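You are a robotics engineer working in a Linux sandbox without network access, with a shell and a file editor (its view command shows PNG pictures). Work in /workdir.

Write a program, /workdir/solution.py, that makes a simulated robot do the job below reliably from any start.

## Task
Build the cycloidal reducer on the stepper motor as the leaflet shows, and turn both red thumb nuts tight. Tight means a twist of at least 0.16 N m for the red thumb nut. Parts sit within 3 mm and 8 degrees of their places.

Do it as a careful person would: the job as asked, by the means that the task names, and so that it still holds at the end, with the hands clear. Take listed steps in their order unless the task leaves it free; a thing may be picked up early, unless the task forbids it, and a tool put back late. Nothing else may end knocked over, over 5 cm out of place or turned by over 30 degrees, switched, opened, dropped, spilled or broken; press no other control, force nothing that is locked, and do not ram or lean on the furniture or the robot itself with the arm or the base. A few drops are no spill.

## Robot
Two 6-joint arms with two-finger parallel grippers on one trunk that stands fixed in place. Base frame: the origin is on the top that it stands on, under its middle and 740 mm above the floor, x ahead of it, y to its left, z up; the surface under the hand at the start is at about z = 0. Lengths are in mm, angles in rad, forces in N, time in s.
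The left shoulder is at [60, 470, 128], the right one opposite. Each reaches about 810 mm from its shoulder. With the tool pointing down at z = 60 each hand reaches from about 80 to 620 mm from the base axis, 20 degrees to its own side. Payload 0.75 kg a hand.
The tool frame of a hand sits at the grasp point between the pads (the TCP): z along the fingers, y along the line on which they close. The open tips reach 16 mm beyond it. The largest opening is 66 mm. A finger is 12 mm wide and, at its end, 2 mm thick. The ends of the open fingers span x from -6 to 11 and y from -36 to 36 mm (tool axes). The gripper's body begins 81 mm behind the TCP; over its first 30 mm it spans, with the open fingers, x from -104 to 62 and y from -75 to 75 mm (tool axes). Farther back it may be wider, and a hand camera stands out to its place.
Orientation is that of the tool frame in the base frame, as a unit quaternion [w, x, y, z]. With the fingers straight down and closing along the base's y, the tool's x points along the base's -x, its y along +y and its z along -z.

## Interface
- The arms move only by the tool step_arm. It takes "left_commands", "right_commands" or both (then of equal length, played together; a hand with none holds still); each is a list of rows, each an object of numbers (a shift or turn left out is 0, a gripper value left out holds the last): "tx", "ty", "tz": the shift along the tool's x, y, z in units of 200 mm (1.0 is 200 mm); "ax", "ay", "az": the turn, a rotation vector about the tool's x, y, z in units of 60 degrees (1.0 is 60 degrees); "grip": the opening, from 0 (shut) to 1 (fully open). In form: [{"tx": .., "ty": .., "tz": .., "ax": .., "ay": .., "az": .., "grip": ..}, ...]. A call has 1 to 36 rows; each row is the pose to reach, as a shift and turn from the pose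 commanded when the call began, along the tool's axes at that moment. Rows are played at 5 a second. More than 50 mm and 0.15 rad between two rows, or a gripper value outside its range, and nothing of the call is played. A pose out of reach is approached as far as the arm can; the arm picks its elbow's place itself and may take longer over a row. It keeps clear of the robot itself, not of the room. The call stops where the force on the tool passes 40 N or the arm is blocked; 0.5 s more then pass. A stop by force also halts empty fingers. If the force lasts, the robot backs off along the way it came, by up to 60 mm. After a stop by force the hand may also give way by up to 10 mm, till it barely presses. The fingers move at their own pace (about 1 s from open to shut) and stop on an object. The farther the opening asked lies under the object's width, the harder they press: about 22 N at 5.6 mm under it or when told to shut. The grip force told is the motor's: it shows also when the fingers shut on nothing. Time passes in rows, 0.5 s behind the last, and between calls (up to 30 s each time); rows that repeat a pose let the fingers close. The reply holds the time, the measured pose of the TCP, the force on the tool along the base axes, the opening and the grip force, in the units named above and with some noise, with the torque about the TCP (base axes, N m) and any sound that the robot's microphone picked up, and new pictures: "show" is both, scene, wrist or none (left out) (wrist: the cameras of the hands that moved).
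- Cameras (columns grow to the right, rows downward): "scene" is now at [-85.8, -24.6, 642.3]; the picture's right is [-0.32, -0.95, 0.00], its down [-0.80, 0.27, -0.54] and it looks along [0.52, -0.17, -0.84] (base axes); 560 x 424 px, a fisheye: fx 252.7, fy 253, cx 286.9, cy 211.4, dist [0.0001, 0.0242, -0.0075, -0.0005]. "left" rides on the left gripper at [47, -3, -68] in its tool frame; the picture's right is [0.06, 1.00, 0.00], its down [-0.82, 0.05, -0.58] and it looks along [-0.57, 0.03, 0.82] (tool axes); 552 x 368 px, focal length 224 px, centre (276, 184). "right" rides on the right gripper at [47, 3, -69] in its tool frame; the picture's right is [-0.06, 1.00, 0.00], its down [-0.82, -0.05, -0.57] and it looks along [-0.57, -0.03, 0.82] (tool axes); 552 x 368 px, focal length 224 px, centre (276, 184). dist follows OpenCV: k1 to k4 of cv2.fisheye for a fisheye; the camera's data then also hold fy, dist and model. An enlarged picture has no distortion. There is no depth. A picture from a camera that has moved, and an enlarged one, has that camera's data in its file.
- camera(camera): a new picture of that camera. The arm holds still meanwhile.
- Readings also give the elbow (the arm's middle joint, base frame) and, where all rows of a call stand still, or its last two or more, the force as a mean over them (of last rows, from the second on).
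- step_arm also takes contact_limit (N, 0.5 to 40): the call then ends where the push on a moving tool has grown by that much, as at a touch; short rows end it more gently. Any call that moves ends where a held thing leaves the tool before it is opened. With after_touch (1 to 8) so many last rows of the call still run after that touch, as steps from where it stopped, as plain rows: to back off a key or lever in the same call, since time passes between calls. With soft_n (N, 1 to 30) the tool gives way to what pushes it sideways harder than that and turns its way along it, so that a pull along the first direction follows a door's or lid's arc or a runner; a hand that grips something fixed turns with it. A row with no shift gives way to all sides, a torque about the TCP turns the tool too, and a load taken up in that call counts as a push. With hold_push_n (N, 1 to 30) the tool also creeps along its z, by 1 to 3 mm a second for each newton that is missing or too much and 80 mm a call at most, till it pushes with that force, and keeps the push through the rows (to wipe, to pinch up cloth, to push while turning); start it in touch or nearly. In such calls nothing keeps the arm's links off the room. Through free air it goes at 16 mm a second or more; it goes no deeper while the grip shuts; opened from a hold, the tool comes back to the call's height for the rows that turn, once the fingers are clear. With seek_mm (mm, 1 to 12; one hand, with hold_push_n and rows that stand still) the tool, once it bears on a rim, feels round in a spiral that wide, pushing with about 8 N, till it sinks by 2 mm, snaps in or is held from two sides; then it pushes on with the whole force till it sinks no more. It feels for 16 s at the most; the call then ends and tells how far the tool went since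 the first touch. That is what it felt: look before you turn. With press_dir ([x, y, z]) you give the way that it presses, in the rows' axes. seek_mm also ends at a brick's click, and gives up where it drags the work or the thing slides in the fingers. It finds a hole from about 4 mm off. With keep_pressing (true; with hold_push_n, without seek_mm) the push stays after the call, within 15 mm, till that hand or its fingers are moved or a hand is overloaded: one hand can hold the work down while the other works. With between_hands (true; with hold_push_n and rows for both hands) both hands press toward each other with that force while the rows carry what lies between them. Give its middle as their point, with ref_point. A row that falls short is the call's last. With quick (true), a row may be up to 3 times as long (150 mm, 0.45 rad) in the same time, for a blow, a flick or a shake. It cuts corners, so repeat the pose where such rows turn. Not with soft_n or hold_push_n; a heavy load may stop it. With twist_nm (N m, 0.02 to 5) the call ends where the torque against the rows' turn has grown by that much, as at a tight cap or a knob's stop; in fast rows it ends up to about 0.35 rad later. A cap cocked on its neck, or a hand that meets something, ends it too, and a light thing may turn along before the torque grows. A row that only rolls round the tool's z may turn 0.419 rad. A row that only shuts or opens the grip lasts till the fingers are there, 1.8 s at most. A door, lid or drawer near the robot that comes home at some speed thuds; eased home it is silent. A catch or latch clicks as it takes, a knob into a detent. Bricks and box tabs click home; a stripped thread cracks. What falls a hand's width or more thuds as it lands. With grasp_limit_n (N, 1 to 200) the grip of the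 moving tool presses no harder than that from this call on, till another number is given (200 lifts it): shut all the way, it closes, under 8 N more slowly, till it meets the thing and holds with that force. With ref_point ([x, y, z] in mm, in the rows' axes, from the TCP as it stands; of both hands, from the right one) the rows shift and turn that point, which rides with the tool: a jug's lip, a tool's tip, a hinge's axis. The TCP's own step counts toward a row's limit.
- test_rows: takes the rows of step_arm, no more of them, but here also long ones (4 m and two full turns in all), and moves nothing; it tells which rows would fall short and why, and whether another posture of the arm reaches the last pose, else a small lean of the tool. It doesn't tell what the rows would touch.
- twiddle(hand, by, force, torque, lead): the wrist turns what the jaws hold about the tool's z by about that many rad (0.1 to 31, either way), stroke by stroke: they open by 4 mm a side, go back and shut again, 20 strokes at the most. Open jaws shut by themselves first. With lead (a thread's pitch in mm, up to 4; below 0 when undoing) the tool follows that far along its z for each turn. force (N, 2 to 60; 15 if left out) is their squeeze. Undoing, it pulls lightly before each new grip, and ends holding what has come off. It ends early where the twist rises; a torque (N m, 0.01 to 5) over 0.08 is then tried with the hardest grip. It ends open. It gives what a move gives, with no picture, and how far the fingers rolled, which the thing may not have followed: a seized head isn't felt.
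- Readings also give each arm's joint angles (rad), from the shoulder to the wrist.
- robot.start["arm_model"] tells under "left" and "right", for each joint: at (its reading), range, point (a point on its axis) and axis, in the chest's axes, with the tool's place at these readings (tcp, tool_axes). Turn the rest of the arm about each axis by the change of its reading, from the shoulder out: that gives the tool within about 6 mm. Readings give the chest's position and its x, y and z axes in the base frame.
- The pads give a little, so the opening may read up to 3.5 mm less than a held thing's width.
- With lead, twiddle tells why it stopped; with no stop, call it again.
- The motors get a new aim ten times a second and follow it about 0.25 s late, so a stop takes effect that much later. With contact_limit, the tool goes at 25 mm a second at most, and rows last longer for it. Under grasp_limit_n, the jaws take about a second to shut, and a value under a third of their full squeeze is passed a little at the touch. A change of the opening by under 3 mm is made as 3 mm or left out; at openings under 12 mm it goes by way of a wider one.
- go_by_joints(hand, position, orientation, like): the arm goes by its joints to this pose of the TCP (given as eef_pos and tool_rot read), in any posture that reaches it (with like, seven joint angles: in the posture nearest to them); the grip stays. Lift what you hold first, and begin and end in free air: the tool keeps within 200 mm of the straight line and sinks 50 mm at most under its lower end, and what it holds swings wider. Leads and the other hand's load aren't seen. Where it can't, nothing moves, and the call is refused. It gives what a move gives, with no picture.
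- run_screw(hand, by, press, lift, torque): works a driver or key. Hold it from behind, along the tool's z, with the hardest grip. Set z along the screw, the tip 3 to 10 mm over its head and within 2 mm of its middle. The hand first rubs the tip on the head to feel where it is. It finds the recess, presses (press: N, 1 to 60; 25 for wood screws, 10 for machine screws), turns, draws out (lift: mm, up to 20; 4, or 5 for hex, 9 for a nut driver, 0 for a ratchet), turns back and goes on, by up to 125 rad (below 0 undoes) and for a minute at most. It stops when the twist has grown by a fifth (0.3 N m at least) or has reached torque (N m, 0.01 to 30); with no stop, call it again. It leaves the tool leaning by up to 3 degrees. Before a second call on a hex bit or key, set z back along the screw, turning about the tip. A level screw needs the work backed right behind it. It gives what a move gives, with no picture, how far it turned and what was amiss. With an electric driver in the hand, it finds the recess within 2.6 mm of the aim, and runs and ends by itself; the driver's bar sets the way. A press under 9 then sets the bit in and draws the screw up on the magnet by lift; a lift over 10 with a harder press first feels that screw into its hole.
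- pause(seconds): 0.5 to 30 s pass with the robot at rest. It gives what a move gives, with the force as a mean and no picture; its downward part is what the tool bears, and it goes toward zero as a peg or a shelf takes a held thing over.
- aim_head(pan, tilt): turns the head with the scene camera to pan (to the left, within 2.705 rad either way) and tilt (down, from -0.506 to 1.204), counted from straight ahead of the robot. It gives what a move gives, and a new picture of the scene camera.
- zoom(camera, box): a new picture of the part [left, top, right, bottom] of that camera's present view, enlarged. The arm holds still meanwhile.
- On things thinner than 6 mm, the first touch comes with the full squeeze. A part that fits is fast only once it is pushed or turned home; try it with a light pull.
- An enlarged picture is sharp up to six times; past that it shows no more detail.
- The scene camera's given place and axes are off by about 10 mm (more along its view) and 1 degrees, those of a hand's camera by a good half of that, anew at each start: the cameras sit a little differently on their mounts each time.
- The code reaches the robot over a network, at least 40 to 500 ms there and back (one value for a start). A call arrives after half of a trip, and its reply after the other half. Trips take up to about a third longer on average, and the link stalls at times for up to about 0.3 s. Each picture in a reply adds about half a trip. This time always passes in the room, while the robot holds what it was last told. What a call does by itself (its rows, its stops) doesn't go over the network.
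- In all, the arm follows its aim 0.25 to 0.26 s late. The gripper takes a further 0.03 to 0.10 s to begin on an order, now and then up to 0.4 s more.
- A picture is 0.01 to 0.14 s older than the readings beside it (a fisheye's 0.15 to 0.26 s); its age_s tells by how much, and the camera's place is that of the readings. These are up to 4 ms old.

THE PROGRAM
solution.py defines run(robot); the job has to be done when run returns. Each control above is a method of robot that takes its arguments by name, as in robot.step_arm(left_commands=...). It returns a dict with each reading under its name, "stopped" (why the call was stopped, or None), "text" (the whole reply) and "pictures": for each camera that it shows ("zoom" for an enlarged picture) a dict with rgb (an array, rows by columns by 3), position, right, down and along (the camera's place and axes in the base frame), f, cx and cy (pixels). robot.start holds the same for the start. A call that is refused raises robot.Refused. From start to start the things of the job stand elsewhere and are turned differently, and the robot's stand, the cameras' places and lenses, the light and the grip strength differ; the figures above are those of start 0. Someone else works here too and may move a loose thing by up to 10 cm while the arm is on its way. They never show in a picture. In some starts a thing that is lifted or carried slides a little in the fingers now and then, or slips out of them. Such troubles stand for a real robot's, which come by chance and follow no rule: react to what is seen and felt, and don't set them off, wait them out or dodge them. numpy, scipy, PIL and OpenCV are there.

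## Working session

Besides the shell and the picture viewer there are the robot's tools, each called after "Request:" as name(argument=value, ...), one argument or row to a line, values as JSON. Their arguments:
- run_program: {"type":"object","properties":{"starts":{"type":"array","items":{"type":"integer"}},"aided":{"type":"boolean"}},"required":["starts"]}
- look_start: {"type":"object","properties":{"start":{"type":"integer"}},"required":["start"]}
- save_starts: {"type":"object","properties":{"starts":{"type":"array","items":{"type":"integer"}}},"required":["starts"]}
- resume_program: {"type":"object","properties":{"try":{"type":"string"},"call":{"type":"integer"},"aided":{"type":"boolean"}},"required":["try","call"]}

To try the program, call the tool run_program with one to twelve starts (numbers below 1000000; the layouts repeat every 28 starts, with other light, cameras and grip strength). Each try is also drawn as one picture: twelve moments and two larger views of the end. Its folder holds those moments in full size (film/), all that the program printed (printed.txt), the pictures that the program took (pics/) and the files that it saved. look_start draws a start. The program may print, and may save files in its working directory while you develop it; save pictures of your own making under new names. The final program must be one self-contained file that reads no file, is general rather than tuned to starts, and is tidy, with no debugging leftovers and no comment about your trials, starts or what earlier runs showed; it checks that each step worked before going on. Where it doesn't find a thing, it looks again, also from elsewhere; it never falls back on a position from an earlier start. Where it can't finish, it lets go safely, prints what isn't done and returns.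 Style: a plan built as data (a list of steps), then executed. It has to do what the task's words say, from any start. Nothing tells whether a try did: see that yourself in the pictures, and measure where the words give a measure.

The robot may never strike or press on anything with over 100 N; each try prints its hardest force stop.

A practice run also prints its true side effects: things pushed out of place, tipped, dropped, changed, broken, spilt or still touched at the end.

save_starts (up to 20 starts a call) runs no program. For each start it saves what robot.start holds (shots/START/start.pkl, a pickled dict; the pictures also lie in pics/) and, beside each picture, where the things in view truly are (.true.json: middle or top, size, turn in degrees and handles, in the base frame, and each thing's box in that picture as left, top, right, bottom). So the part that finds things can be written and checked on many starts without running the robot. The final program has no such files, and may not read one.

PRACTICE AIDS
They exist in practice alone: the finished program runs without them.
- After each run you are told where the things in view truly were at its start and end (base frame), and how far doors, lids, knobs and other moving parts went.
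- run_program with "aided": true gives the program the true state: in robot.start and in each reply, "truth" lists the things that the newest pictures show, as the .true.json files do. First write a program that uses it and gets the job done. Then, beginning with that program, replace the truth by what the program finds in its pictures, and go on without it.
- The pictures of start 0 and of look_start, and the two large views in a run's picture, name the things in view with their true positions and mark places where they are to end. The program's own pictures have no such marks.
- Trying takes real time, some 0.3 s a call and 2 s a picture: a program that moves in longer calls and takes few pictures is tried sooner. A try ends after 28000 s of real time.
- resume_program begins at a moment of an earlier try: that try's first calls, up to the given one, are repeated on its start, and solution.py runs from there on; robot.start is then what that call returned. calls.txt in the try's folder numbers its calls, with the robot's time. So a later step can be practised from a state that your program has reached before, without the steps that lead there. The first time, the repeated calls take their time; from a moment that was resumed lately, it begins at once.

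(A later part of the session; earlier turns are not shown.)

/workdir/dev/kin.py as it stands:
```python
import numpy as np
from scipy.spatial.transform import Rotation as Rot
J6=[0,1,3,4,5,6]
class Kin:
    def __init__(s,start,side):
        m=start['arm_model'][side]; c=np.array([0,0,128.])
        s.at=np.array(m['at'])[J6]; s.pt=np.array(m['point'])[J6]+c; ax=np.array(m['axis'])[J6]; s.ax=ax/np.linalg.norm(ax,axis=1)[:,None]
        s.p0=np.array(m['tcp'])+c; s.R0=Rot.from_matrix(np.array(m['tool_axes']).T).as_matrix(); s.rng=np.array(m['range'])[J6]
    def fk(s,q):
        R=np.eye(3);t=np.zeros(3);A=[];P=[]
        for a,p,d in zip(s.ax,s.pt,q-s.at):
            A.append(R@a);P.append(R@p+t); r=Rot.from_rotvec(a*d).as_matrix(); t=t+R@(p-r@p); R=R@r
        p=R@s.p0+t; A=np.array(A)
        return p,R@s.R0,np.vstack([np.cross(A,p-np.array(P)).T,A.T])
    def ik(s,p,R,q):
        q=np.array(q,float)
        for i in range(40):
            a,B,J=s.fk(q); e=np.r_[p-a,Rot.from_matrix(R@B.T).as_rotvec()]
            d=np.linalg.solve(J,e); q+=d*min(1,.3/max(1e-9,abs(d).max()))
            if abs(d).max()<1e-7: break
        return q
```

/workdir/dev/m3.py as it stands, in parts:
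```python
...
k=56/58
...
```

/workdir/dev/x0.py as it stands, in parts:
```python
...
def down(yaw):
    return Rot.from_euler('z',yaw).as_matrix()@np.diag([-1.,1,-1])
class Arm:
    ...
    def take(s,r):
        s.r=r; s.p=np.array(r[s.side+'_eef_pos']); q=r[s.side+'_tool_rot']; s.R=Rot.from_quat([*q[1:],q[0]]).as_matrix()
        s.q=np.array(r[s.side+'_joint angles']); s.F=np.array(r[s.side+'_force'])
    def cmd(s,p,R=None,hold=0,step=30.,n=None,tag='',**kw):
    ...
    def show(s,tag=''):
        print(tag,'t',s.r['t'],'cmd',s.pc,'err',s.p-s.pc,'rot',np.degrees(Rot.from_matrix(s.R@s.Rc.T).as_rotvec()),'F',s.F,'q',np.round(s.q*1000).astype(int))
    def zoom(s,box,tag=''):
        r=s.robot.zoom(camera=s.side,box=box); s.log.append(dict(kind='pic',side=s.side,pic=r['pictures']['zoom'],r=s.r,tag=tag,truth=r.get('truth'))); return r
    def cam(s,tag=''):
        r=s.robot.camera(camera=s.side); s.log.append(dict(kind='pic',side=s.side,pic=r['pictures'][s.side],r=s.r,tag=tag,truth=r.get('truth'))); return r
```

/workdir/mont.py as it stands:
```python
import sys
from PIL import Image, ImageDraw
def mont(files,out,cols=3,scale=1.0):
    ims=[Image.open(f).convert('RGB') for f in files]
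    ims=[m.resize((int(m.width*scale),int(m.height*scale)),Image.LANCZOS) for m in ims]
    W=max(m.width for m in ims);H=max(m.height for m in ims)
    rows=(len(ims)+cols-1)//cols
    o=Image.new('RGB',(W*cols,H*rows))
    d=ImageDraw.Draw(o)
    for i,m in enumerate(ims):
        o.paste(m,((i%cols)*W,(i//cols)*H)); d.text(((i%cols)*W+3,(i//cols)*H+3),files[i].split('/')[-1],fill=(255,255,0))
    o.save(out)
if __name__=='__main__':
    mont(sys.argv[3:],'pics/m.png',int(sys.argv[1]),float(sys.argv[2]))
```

View /workdir/pics/m.png

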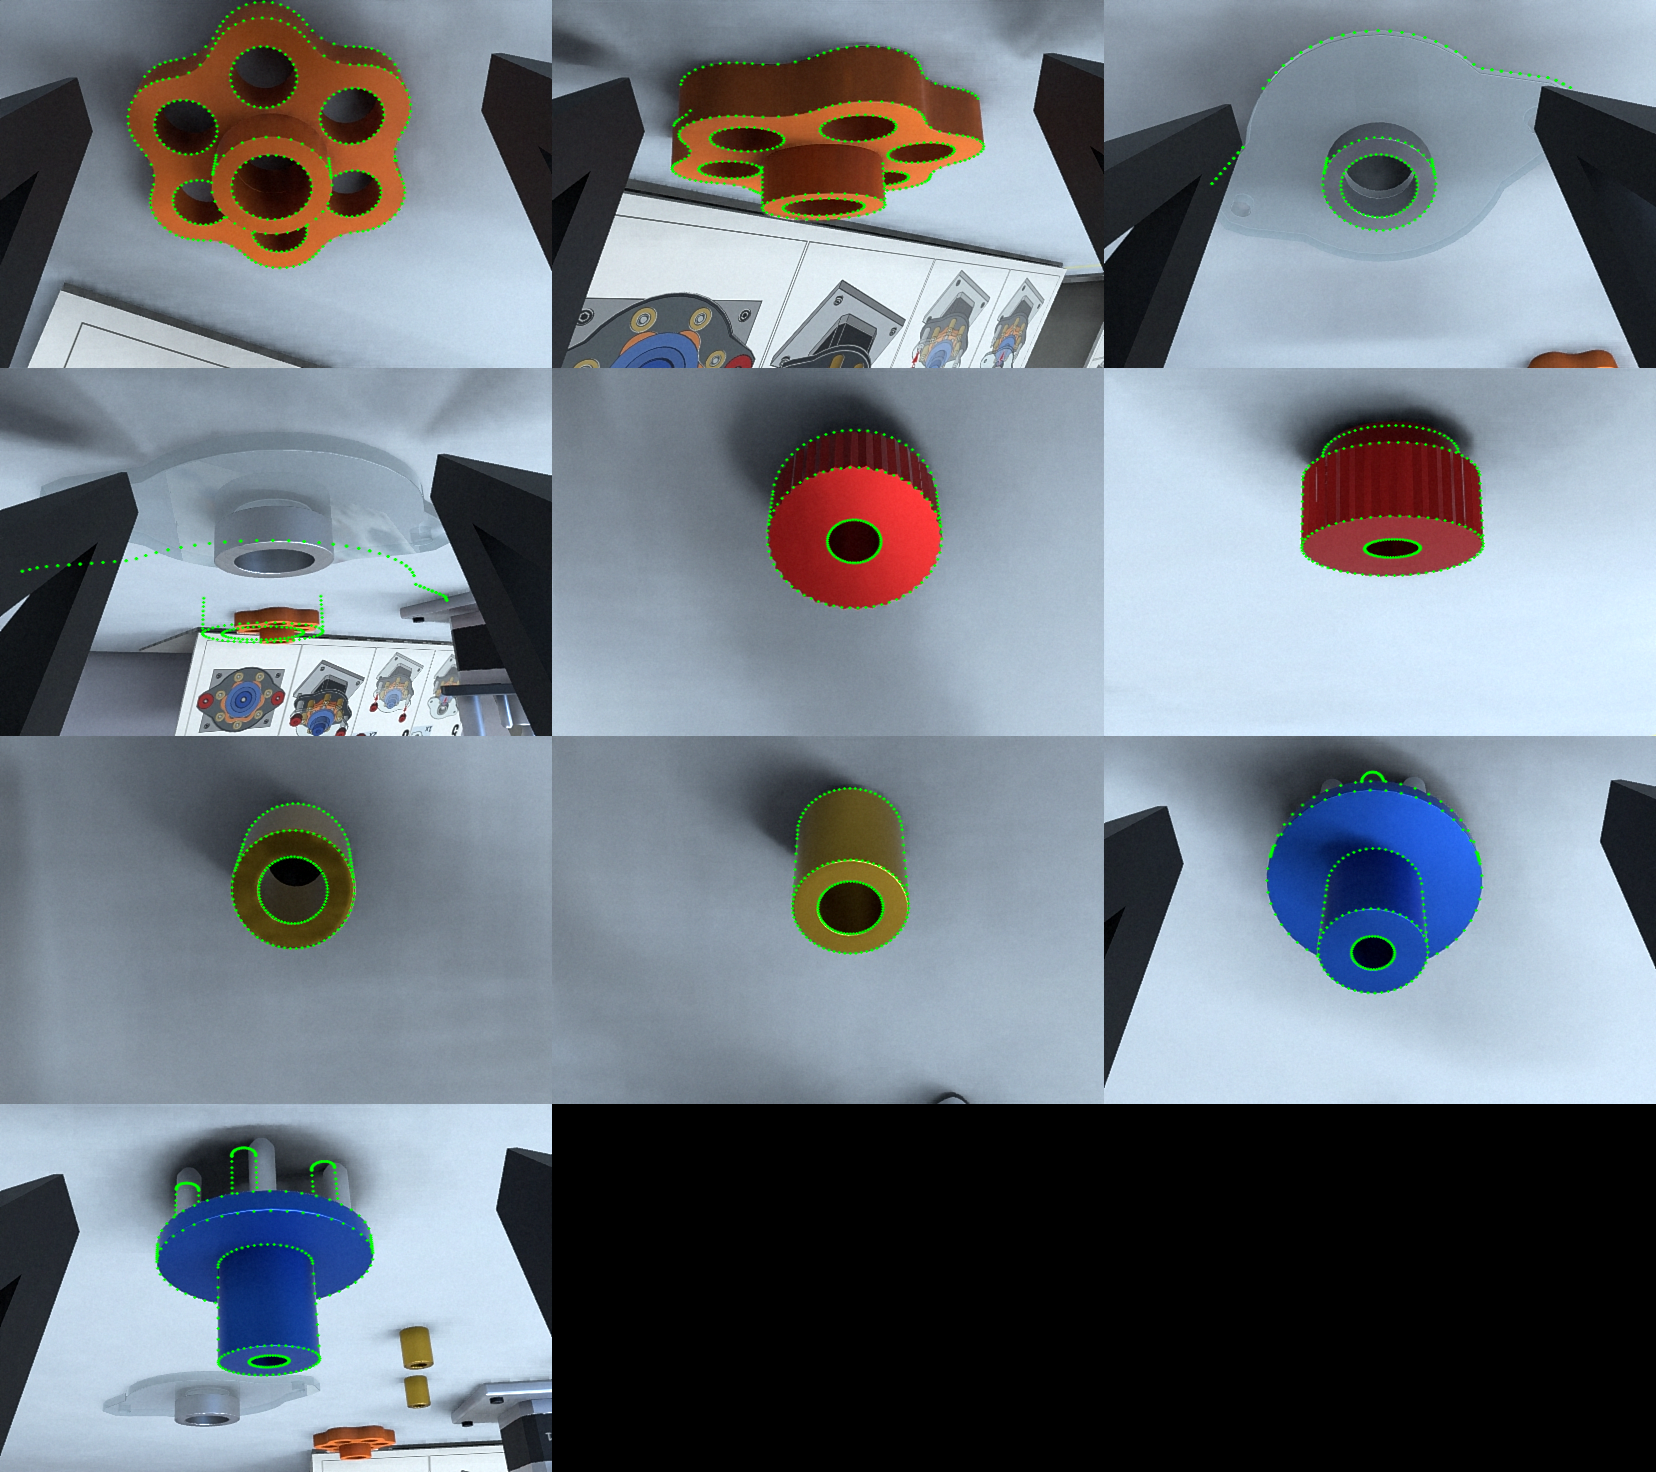

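```bash
cd /workdir
cat dev/x0.py dev/kin.py > solution.py; cat >> solution.py <<'E'
def run(robot):
    log=[]; a=Arm(robot,'right',log); b=Arm(robot,'left',log); k=Kin(robot.start,'right')
    b.cmd([300,400,280],down(0)); a.cmd([300,-150,270],down(0))
    r=robot.aim_head(pan=-0.35,tilt=0.72); pic=r['pictures']['scene']; C=pic['position']
    P=np.array([270,-150,280.]); d=P-C; d/=np.linalg.norm(d); z=np.array([0,0,-1.]); z-=d*(z@d); z/=np.linalg.norm(z)
    def sc(P,w,tag):
        v=np.array([pic['right'],pic['down'],pic['along']])@(P-C); th=np.arctan2(np.hypot(*v[:2]),v[2]); u=v[:2]/np.hypot(*v[:2])*th*pic['f']+[pic['cx'],pic['cy']]
        r=robot.zoom(camera='scene',box=[float(u[0]-w),float(u[1]-w),float(u[0]+w),float(u[1]+w)]); log.append(dict(kind='pic',side='scene',pic=r['pictures']['zoom'],r=a.r,tag=tag))
    for ang,g in ((0,.2),(np.pi/2,1),(np.pi/2,.2)):
        x=Rot.from_rotvec(-z*ang).apply(-d); R=np.c_[x,np.cross(z,x),z]; a.grip=g
        a.cmd(P,R,hold=5); a.show('side'); sc(P-z*25,35,'fing'); sc(P-z*90,85,'body')
    a.cmd([250,-200,150],down(0.9)); b.cmd([250,200,150],down(-0.9))
    for g in (1,.7,.5,.35,.2,0.1,0):
        a.grip=b.grip=g
        for h in (a,b):
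            h.cmd(h.pc,hold=4); h.cam('gap'); print(g,h.r[h.side+'_finger_gap'])
    a.grip=1
    a.cmd([330,-80,170],down(0.9))
    band=np.array([6,13,12.5,3,4.5,7])*1e-3; bias=np.array([0,-11,7,0,-7,0])*1e-3
    rng=np.random.default_rng(0)
    for n,a0,a1 in ((10,1.6,.8),(16,2.0,.8),(16,1.4,.6),(24,1.6,.8)):
      for rep in range(5):
        p=np.array([330,-80,170.])+rng.normal(size=3)*2; R=down(0.9)
        qt=k.ik(p,R,a.q[J6]); errs=[]
        for it in range(1):
            rows=[]
            for i in range(n+1):
                A=(a0+(a1-a0)*i/(n-1))*(-1)**i if i<n else 0
                pp,RR,_=k.fk(qt+bias+A*band)
                d=a.Rc.T@(pp-a.pc); w=Rot.from_matrix(a.Rc.T@RR).as_rotvec()
                rows.append(dict(zip(('tx','ty','tz','ax','ay','az'),map(float,[*(d/200),*(w/(np.pi/3))]))))
            r=robot.step_arm(right_commands=rows); a.take(r); a.pc,a.Rc=pp,RR
            print('dither',n,a0,a1,'err',a.p-p,'dq',np.round((a.q[J6]-qt)*1000,1),r['t'])
    pickle.dump(log,open('log.pkl','wb'))
E
```

```text
(no output)
```

Request:
run_program(
  starts=[5,0],
)

```text
start 5: the program ran to its end; ended at 140 s after 63 calls; force stops 0; side effects: none; picture: runs/005_start5/film.png
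truly, at the start (base frame, mm): roller middle [268.0, -178.0, 8.0], turned -112.0 degrees; roller middle [429.0, 174.0, 8.0], turned -10.0 degrees; roller middle [300.0, 38.0, 8.0], turned -126.0 degrees; roller middle [242.0, -97.0, 8.0], turned 118.0 degrees; roller middle [402.0, 115.0, 8.0], turned -161.0 degrees; lobed disc middle [434.0, -202.0, 10.0], turned -179.0 degrees; output flange middle [68.0, -251.0, 24.0], turned -153.0 degrees; cover middle [277.0, -299.0, 8.0], turned -74.0 degrees; red thumb nut middle [342.0, 19.0, 7.0], turned -47.0 degrees; red thumb nut middle [154.0, -55.0, 7.0], turned -171.0 degrees; leaflet middle [593.0, 540.0, 133.0], turned -90.0 degrees; cover plate middle [405.0, 375.0, 9.0], turned -2.0 degrees; toothed rack middle [320.0, 376.0, 16.0], turned 86.0 degrees; toothed rack middle [244.0, 375.0, 16.0], turned -87.0 degrees; brass thumb nut middle [315.0, 275.0, 7.0], turned 90.0 degrees; brass thumb nut middle [255.0, 275.0, 7.0], turned 90.0 degrees
truly, at the end (base frame, mm): roller middle [186.0, -192.0, 8.0], turned -119.0 degrees; roller middle [429.0, 174.0, 8.0], turned -10.0 degrees; roller middle [423.0, 23.0, 8.0], turned -10.0 degrees; roller middle [402.0, 115.0, 8.0], turned -161.0 degrees; lobed disc middle [434.0, -202.0, 10.0], turned -179.0 degrees; output flange middle [68.0, -251.0, 24.0], turned -153.0 degrees; cover middle [277.0, -299.0, 8.0], turned -74.0 degrees; red thumb nut middle [342.0, 19.0, 7.0], turned -47.0 degrees; red thumb nut middle [154.0, -55.0, 7.0], turned -171.0 degrees; brass thumb nut middle [255.0, 275.0, 7.0], turned 90.0 degrees; brass thumb nut middle [315.0, 275.0, 7.0], turned 90.0 degrees; toothed rack middle [320.0, 376.0, 16.0], turned 86.0 degrees; toothed rack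 middle [244.0, 375.0, 16.0], turned -87.0 degrees; cover plate middle [405.0, 375.0, 9.0], turned -2.0 degrees; leaflet middle [602.0, -27.0, 133.0], turned -91.0 degrees
side t 7.6 cmd [ 270. -150.  280.] err [0.8 0.4 3.9] rot [ 0.38 -0.92  0.31] F [1.  0.4 2.6] q [ 667  290    0 1204  747 2030 1196]
side t 12.8 cmd [ 270. -150.  280.] err [0.3 0.4 1.1] rot [-0.24 -0.1  -0.09] F [-1.9 -0.5 -0.5] q [ 665  290    0 1216  749 2026 -367]
side t 15.9 cmd [ 270. -150.  280.] err [0.4 0.7 1. ] rot [-0.06 -0.1  -0.09] F [0.7 0.3 0.9] q [ 665  290    0 1218  750 2025 -368]
1 65.9
1 65.9
0.7 45.8
0.7 46.1
0.5 33.0
0.5 33.0
0.35 23.0
0.35 23.0
0.2 12.8
0.2 13.1
0.1 5.8
0.1 6.1
0 0.0
0 0.0
dither 10 1.6 0.8 err [-0.35 -0.84  0.22] dq [ 0.7 -3.   4.7 -3.2 -1.   1.3] 58.7
dither 10 1.6 0.8 err [ 0.39 -0.23 -0.32] dq [ 1.6 -1.4  3.7 -3.2 -4.7  0.2] 61.6
dither 10 1.6 0.8 err [-0.21 -0.49  1.71] dq [ 2.1 -6.5  5.6 -3.1 -4.4  0.8] 64.5
dither 10 1.6 0.8 err [ 0.23 -1.45 -1.58] dq [-1.  -0.9  7.3 -2.2 -3.8  0.6] 67.4
dither 10 1.6 0.8 err [ 0.05 -0.36 -1.41] dq [-0.7 -0.3  6.2 -0.2 -5.2 -2. ] 70.3
dither 16 2.0 0.8 err [-1.64  0.39  0.93] dq [ 2.7 -3.8  2.6 -0.2 -0.1  0.3] 74.4
dither 16 2.0 0.8 err [-0.72 -0.79 -0.04] dq [ 0.8 -1.   1.9 -2.2  3.8 -0.5] 78.5
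dither 16 2.0 0.8 err [ 0.07 -0.37  1.5 ] dq [ 1.2 -3.2  1.3 -2.1 -0.4  0.9] 82.7
dither 16 2.0 0.8 err [-0.61 -0.19  0.09] dq [ 2.8 -1.3  0.8 -2.1  1.1  6.4] 86.8
dither 16 2.0 0.8 err [-0.16  1.32 -1.04] dq [ 2.8  2.6  0.5 -2.2 -6.4  3.4] 91.0
dither 16 1.4 0.6 err [-0.38 -0.78  0.32] dq [ 1.9 -2.7  2.  -3.2  2.4  2.5] 95.1
dither 16 1.4 0.6 err [ 0.12 -0.33  0.09] dq [-0.7 -3.2  6.4 -2.2 -5.5 -0.1] 99.2
dither 16 1.4 0.6 err [ 0.91  0.36 -0.87] dq [-0.1  2.4  0.2 -2.2 -5.  -0.4] 103.3
dither 16 1.4 0.6 err [ 1.51 -0.28  0.77] dq [-0.9 -1.8 -1.5 -3.1 -3.1  1.8] 107.4
dither 16 1.4 0.6 err [ 0.11 -0.36  1.67] dq [-0.3 -5.5  3.3 -2.1 -3.2  3.3] 111.5
dither 24 1.6 0.8 err [ 0.03 -0.02  0.08] dq [ 0.3 -2.2  3.4 -3.2 -4.6  4. ] 117.2
dither 24 1.6 0.8 err [-0.4   0.77  1.89] dq [ 3.  -4.  -0.3 -2.1 -2.1  1.6] 122.9
dither 24 1.6 0.8 err [ 0.62  0.41 -0.01] dq [-0.3 -0.9  0.8 -2.2 -3.2  1.4] 128.6
dither 24 1.6 0.8 err [ 0.58 -0.69 -0.26] dq [-0.5 -3.2  5.8 -3.2 -3.   3.1] 134.5
dither 24 1.6 0.8 err [-0.19 -0.53 -0.48] dq [ 0.2 -2.2  4.  -2.1 -2.1  3.8] 140.1

start 0: the program ran to its end; ended at 137 s after 63 calls; force stops 0; side effects: none; picture: runs/005_start0/film.png
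truly, at the start (base frame, mm): roller middle [329.0, 176.0, 8.0], turned 151.0 degrees; roller middle [283.0, 72.0, 8.0], turned 23.0 degrees; roller middle [364.0, 90.0, 8.0], turned 71.0 degrees; roller middle [337.0, -112.0, 8.0], turned 73.0 degrees; roller middle [410.0, 33.0, 8.0], turned 39.0 degrees; lobed disc middle [247.0, 147.0, 10.0], turned -15.0 degrees; output flange middle [298.0, -179.0, 24.0], turned 145.0 degrees; cover middle [233.0, -335.0, 8.0], turned -25.0 degrees; red thumb nut middle [88.0, -300.0, 7.0], turned -45.0 degrees; red thumb nut middle [390.0, -154.0, 7.0], turned 1.0 degrees; leaflet middle [552.0, -62.0, 133.0], turned -85.0 degrees; brass thumb nut middle [265.0, 325.0, 7.0], turned 90.0 degrees; brass thumb nut middle [205.0, 325.0, 7.0], turned 90.0 degrees; toothed rack middle [271.0, 425.0, 16.0], turned 86.0 degrees; cover plate middle [355.0, 425.0, 9.0], turned -2.0 degrees; toothed rack middle [195.0, 424.0, 16.0], turned -87.0 degrees
truly, at the end (base frame, mm): roller middle [185.0, 14.0, 8.0], turned 52.0 degrees; roller middle [138.0, -63.0, 8.0], turned -161.0 degrees; roller middle [364.0, 90.0, 8.0], turned 71.0 degrees; roller middle [337.0, -112.0, 8.0], turned 73.0 degrees; roller middle [410.0, 33.0, 8.0], turned 39.0 degrees; lobed disc middle [247.0, 147.0, 10.0], turned -15.0 degrees; output flange middle [298.0, -179.0, 24.0], turned 145.0 degrees; cover middle [233.0, -335.0, 8.0], turned -25.0 degrees; red thumb nut middle [88.0, -300.0, 7.0], turned -45.0 degrees; red thumb nut middle [390.0, -154.0, 7.0], turned 1.0 degrees; brass thumb nut middle [265.0, 325.0, 7.0], turned 90.0 degrees; brass thumb nut middle [205.0, 325.0, 7.0], turned 90.0 degrees; leaflet middle [552.0, -62.0, 133.0],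 turned -85.0 degrees; toothed rack middle [271.0, 425.0, 16.0], turned 86.0 degrees; toothed rack middle [195.0, 424.0, 16.0], turned -87.0 degrees; cover plate middle [355.0, 425.0, 9.0], turned -2.0 degrees
side t 8.5 cmd [ 270. -150.  280.] err [0.  0.2 2.7] rot [ 0.48 -0.69  0.17] F [-1.4 -0.6  1.5] q [ 665  284    0 1218  750 2021 1194]
side t 13.3 cmd [ 270. -150.  280.] err [0.4 0.1 1. ] rot [-0.06 -0.18 -0.26] F [-2.1 -0.7 -0.1] q [ 665  288    0 1218  750 2023 -367]
side t 16.2 cmd [ 270. -150.  280.] err [0.3 0.1 1. ] rot [ 0.17 -0.25 -0.09] F [0.5 0.5 0.9] q [ 663  288    0 1220  752 2025 -372]
1 65.9
1 65.9
0.7 46.1
0.7 46.1
0.5 33.0
0.5 33.0
0.35 23.0
0.35 23.0
0.2 13.1
0.2 13.1
0.1 6.1
0.1 6.1
0 0.0
0 0.0
dither 10 1.6 0.8 err [-0.25  0.06 -0.48] dq [  2.3  -6.2  10.   -3.  -12.3   1.2] 56.7
dither 10 1.6 0.8 err [ 1.49 -0.23 -1.62] dq [-1.8  1.5  3.  -3.  -5.  -3.9] 59.5
dither 10 1.6 0.8 err [ 0.09  0.01 -0.99] dq [ -0.2  -4.7  10.9  -2.  -11.7  -1.3] 62.5
dither 10 1.6 0.8 err [ 0.83 -0.25 -1.78] dq [ -1.3  -1.    5.6  -0.  -10.1   2.5] 65.6
dither 10 1.6 0.8 err [-0.45  1.44  1.29] dq [ 3.  -4.4  1.5 -2.  -7.5 -0.1] 68.4
dither 16 2.0 0.8 err [-1.24 -1.01 -1.57] dq [ 2.4 -5.  12.9 -2.  -7.4  2.2] 72.5
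dither 16 2.0 0.8 err [0.28 1.01 0.36] dq [  2.5  -5.2   5.2  -2.  -12.5   0.4] 76.5
dither 16 2.0 0.8 err [-0.23 -0.77 -0.8 ] dq [ 0.9 -5.4 10.6 -2.  -7.7 -2.2] 80.6
dither 16 2.0 0.8 err [ 0.79 -1.19 -0.11] dq [-2.5 -4.4  9.1 -2.  -7.2 -0.7] 84.6
dither 16 2.0 0.8 err [ 0.64  1.12 -0.04] dq [ -0.5  -3.5   3.8   2.  -12.7   1.3] 88.7
dither 16 1.4 0.6 err [-0.58  0.52  1.72] dq [ 1.6 -4.8  2.3 -0.  -3.9  5.4] 92.7
dither 16 1.4 0.6 err [-0.88 -0.03  1.29] dq [ 1.  -7.3  6.7 -2.  -5.9 -0.2] 96.8
dither 16 1.4 0.6 err [ 0.51  0.16 -1.17] dq [-0.4  0.3  4.5 -2.  -5.3 -0.5] 100.8
dither 16 1.4 0.6 err [-0.79  1.32  3.07] dq [ 2.8 -4.9 -1.2 -0.  -3.4  2.7] 104.9
dither 16 1.4 0.6 err [ 1.01 -0.46  3.37] dq [-0.6 -8.6  3.6 -2.  -5.5  1.2] 108.9
dither 24 1.6 0.8 err [1.33 0.98 0.08] dq [ 0.  -0.3  0.7 -3.  -7.9  3.9] 114.6
dither 24 1.6 0.8 err [-0.2   0.87  0.99] dq [ 2.7 -4.1  4.1 -2.  -7.4  1.5] 120.2
dither 24 1.6 0.8 err [ 1.12  0.61 -0.01] dq [ -0.6  -3.1   4.1  -2.  -10.5   1.3] 125.9
dither 24 1.6 0.8 err [0.28 0.61 1.14] dq [ 1.2 -3.3  3.1 -2.  -7.3  3. ] 131.6
dither 24 1.6 0.8 err [0.41 0.97 0.82] dq [-0.1 -2.3  2.2 -2.  -8.4  3.7] 137.3
```

```bash
cd /workdir; d=$(ls -d runs/* | tail -1); grep -v '^side' $d/printed.txt | tail -n 34 | cut -c1-120;  python3 mont.py 3 1 $(ls $d/pics/*zoom.png | head -9)
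```

```text
1 65.9
1 65.9
0.7 45.8
0.7 46.1
0.5 33.0
0.5 33.0
0.35 23.0
0.35 23.0
0.2 12.8
0.2 13.1
0.1 5.8
0.1 6.1
0 0.0
0 0.0
dither 10 1.6 0.8 err [-0.35 -0.84  0.22] dq [ 0.7 -3.   4.7 -3.2 -1.   1.3] 58.7
dither 10 1.6 0.8 err [ 0.39 -0.23 -0.32] dq [ 1.6 -1.4  3.7 -3.2 -4.7  0.2] 61.6
dither 10 1.6 0.8 err [-0.21 -0.49  1.71] dq [ 2.1 -6.5  5.6 -3.1 -4.4  0.8] 64.5
dither 10 1.6 0.8 err [ 0.23 -1.45 -1.58] dq [-1.  -0.9  7.3 -2.2 -3.8  0.6] 67.4
dither 10 1.6 0.8 err [ 0.05 -0.36 -1.41] dq [-0.7 -0.3  6.2 -0.2 -5.2 -2. ] 70.3
dither 16 2.0 0.8 err [-1.64  0.39  0.93] dq [ 2.7 -3.8  2.6 -0.2 -0.1  0.3] 74.4
dither 16 2.0 0.8 err [-0.72 -0.79 -0.04] dq [ 0.8 -1.   1.9 -2.2  3.8 -0.5] 78.5
dither 16 2.0 0.8 err [ 0.07 -0.37  1.5 ] dq [ 1.2 -3.2  1.3 -2.1 -0.4  0.9] 82.7
dither 16 2.0 0.8 err [-0.61 -0.19  0.09] dq [ 2.8 -1.3  0.8 -2.1  1.1  6.4] 86.8
dither 16 2.0 0.8 err [-0.16  1.32 -1.04] dq [ 2.8  2.6  0.5 -2.2 -6.4  3.4] 91.0
dither 16 1.4 0.6 err [-0.38 -0.78  0.32] dq [ 1.9 -2.7  2.  -3.2  2.4  2.5] 95.1
dither 16 1.4 0.6 err [ 0.12 -0.33  0.09] dq [-0.7 -3.2  6.4 -2.2 -5.5 -0.1] 99.2
dither 16 1.4 0.6 err [ 0.91  0.36 -0.87] dq [-0.1  2.4  0.2 -2.2 -5.  -0.4] 103.3
dither 16 1.4 0.6 err [ 1.51 -0.28  0.77] dq [-0.9 -1.8 -1.5 -3.1 -3.1  1.8] 107.4
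dither 16 1.4 0.6 err [ 0.11 -0.36  1.67] dq [-0.3 -5.5  3.3 -2.1 -3.2  3.3] 111.5
dither 24 1.6 0.8 err [ 0.03 -0.02  0.08] dq [ 0.3 -2.2  3.4 -3.2 -4.6  4. ] 117.2
dither 24 1.6 0.8 err [-0.4   0.77  1.89] dq [ 3.  -4.  -0.3 -2.1 -2.1  1.6] 122.9
dither 24 1.6 0.8 err [ 0.62  0.41 -0.01] dq [-0.3 -0.9  0.8 -2.2 -3.2  1.4] 128.6
dither 24 1.6 0.8 err [ 0.58 -0.69 -0.26] dq [-0.5 -3.2  5.8 -3.2 -3.   3.1] 134.5
dither 24 1.6 0.8 err [-0.19 -0.53 -0.48] dq [ 0.2 -2.2  4.  -2.1 -2.1  3.8] 140.1
```

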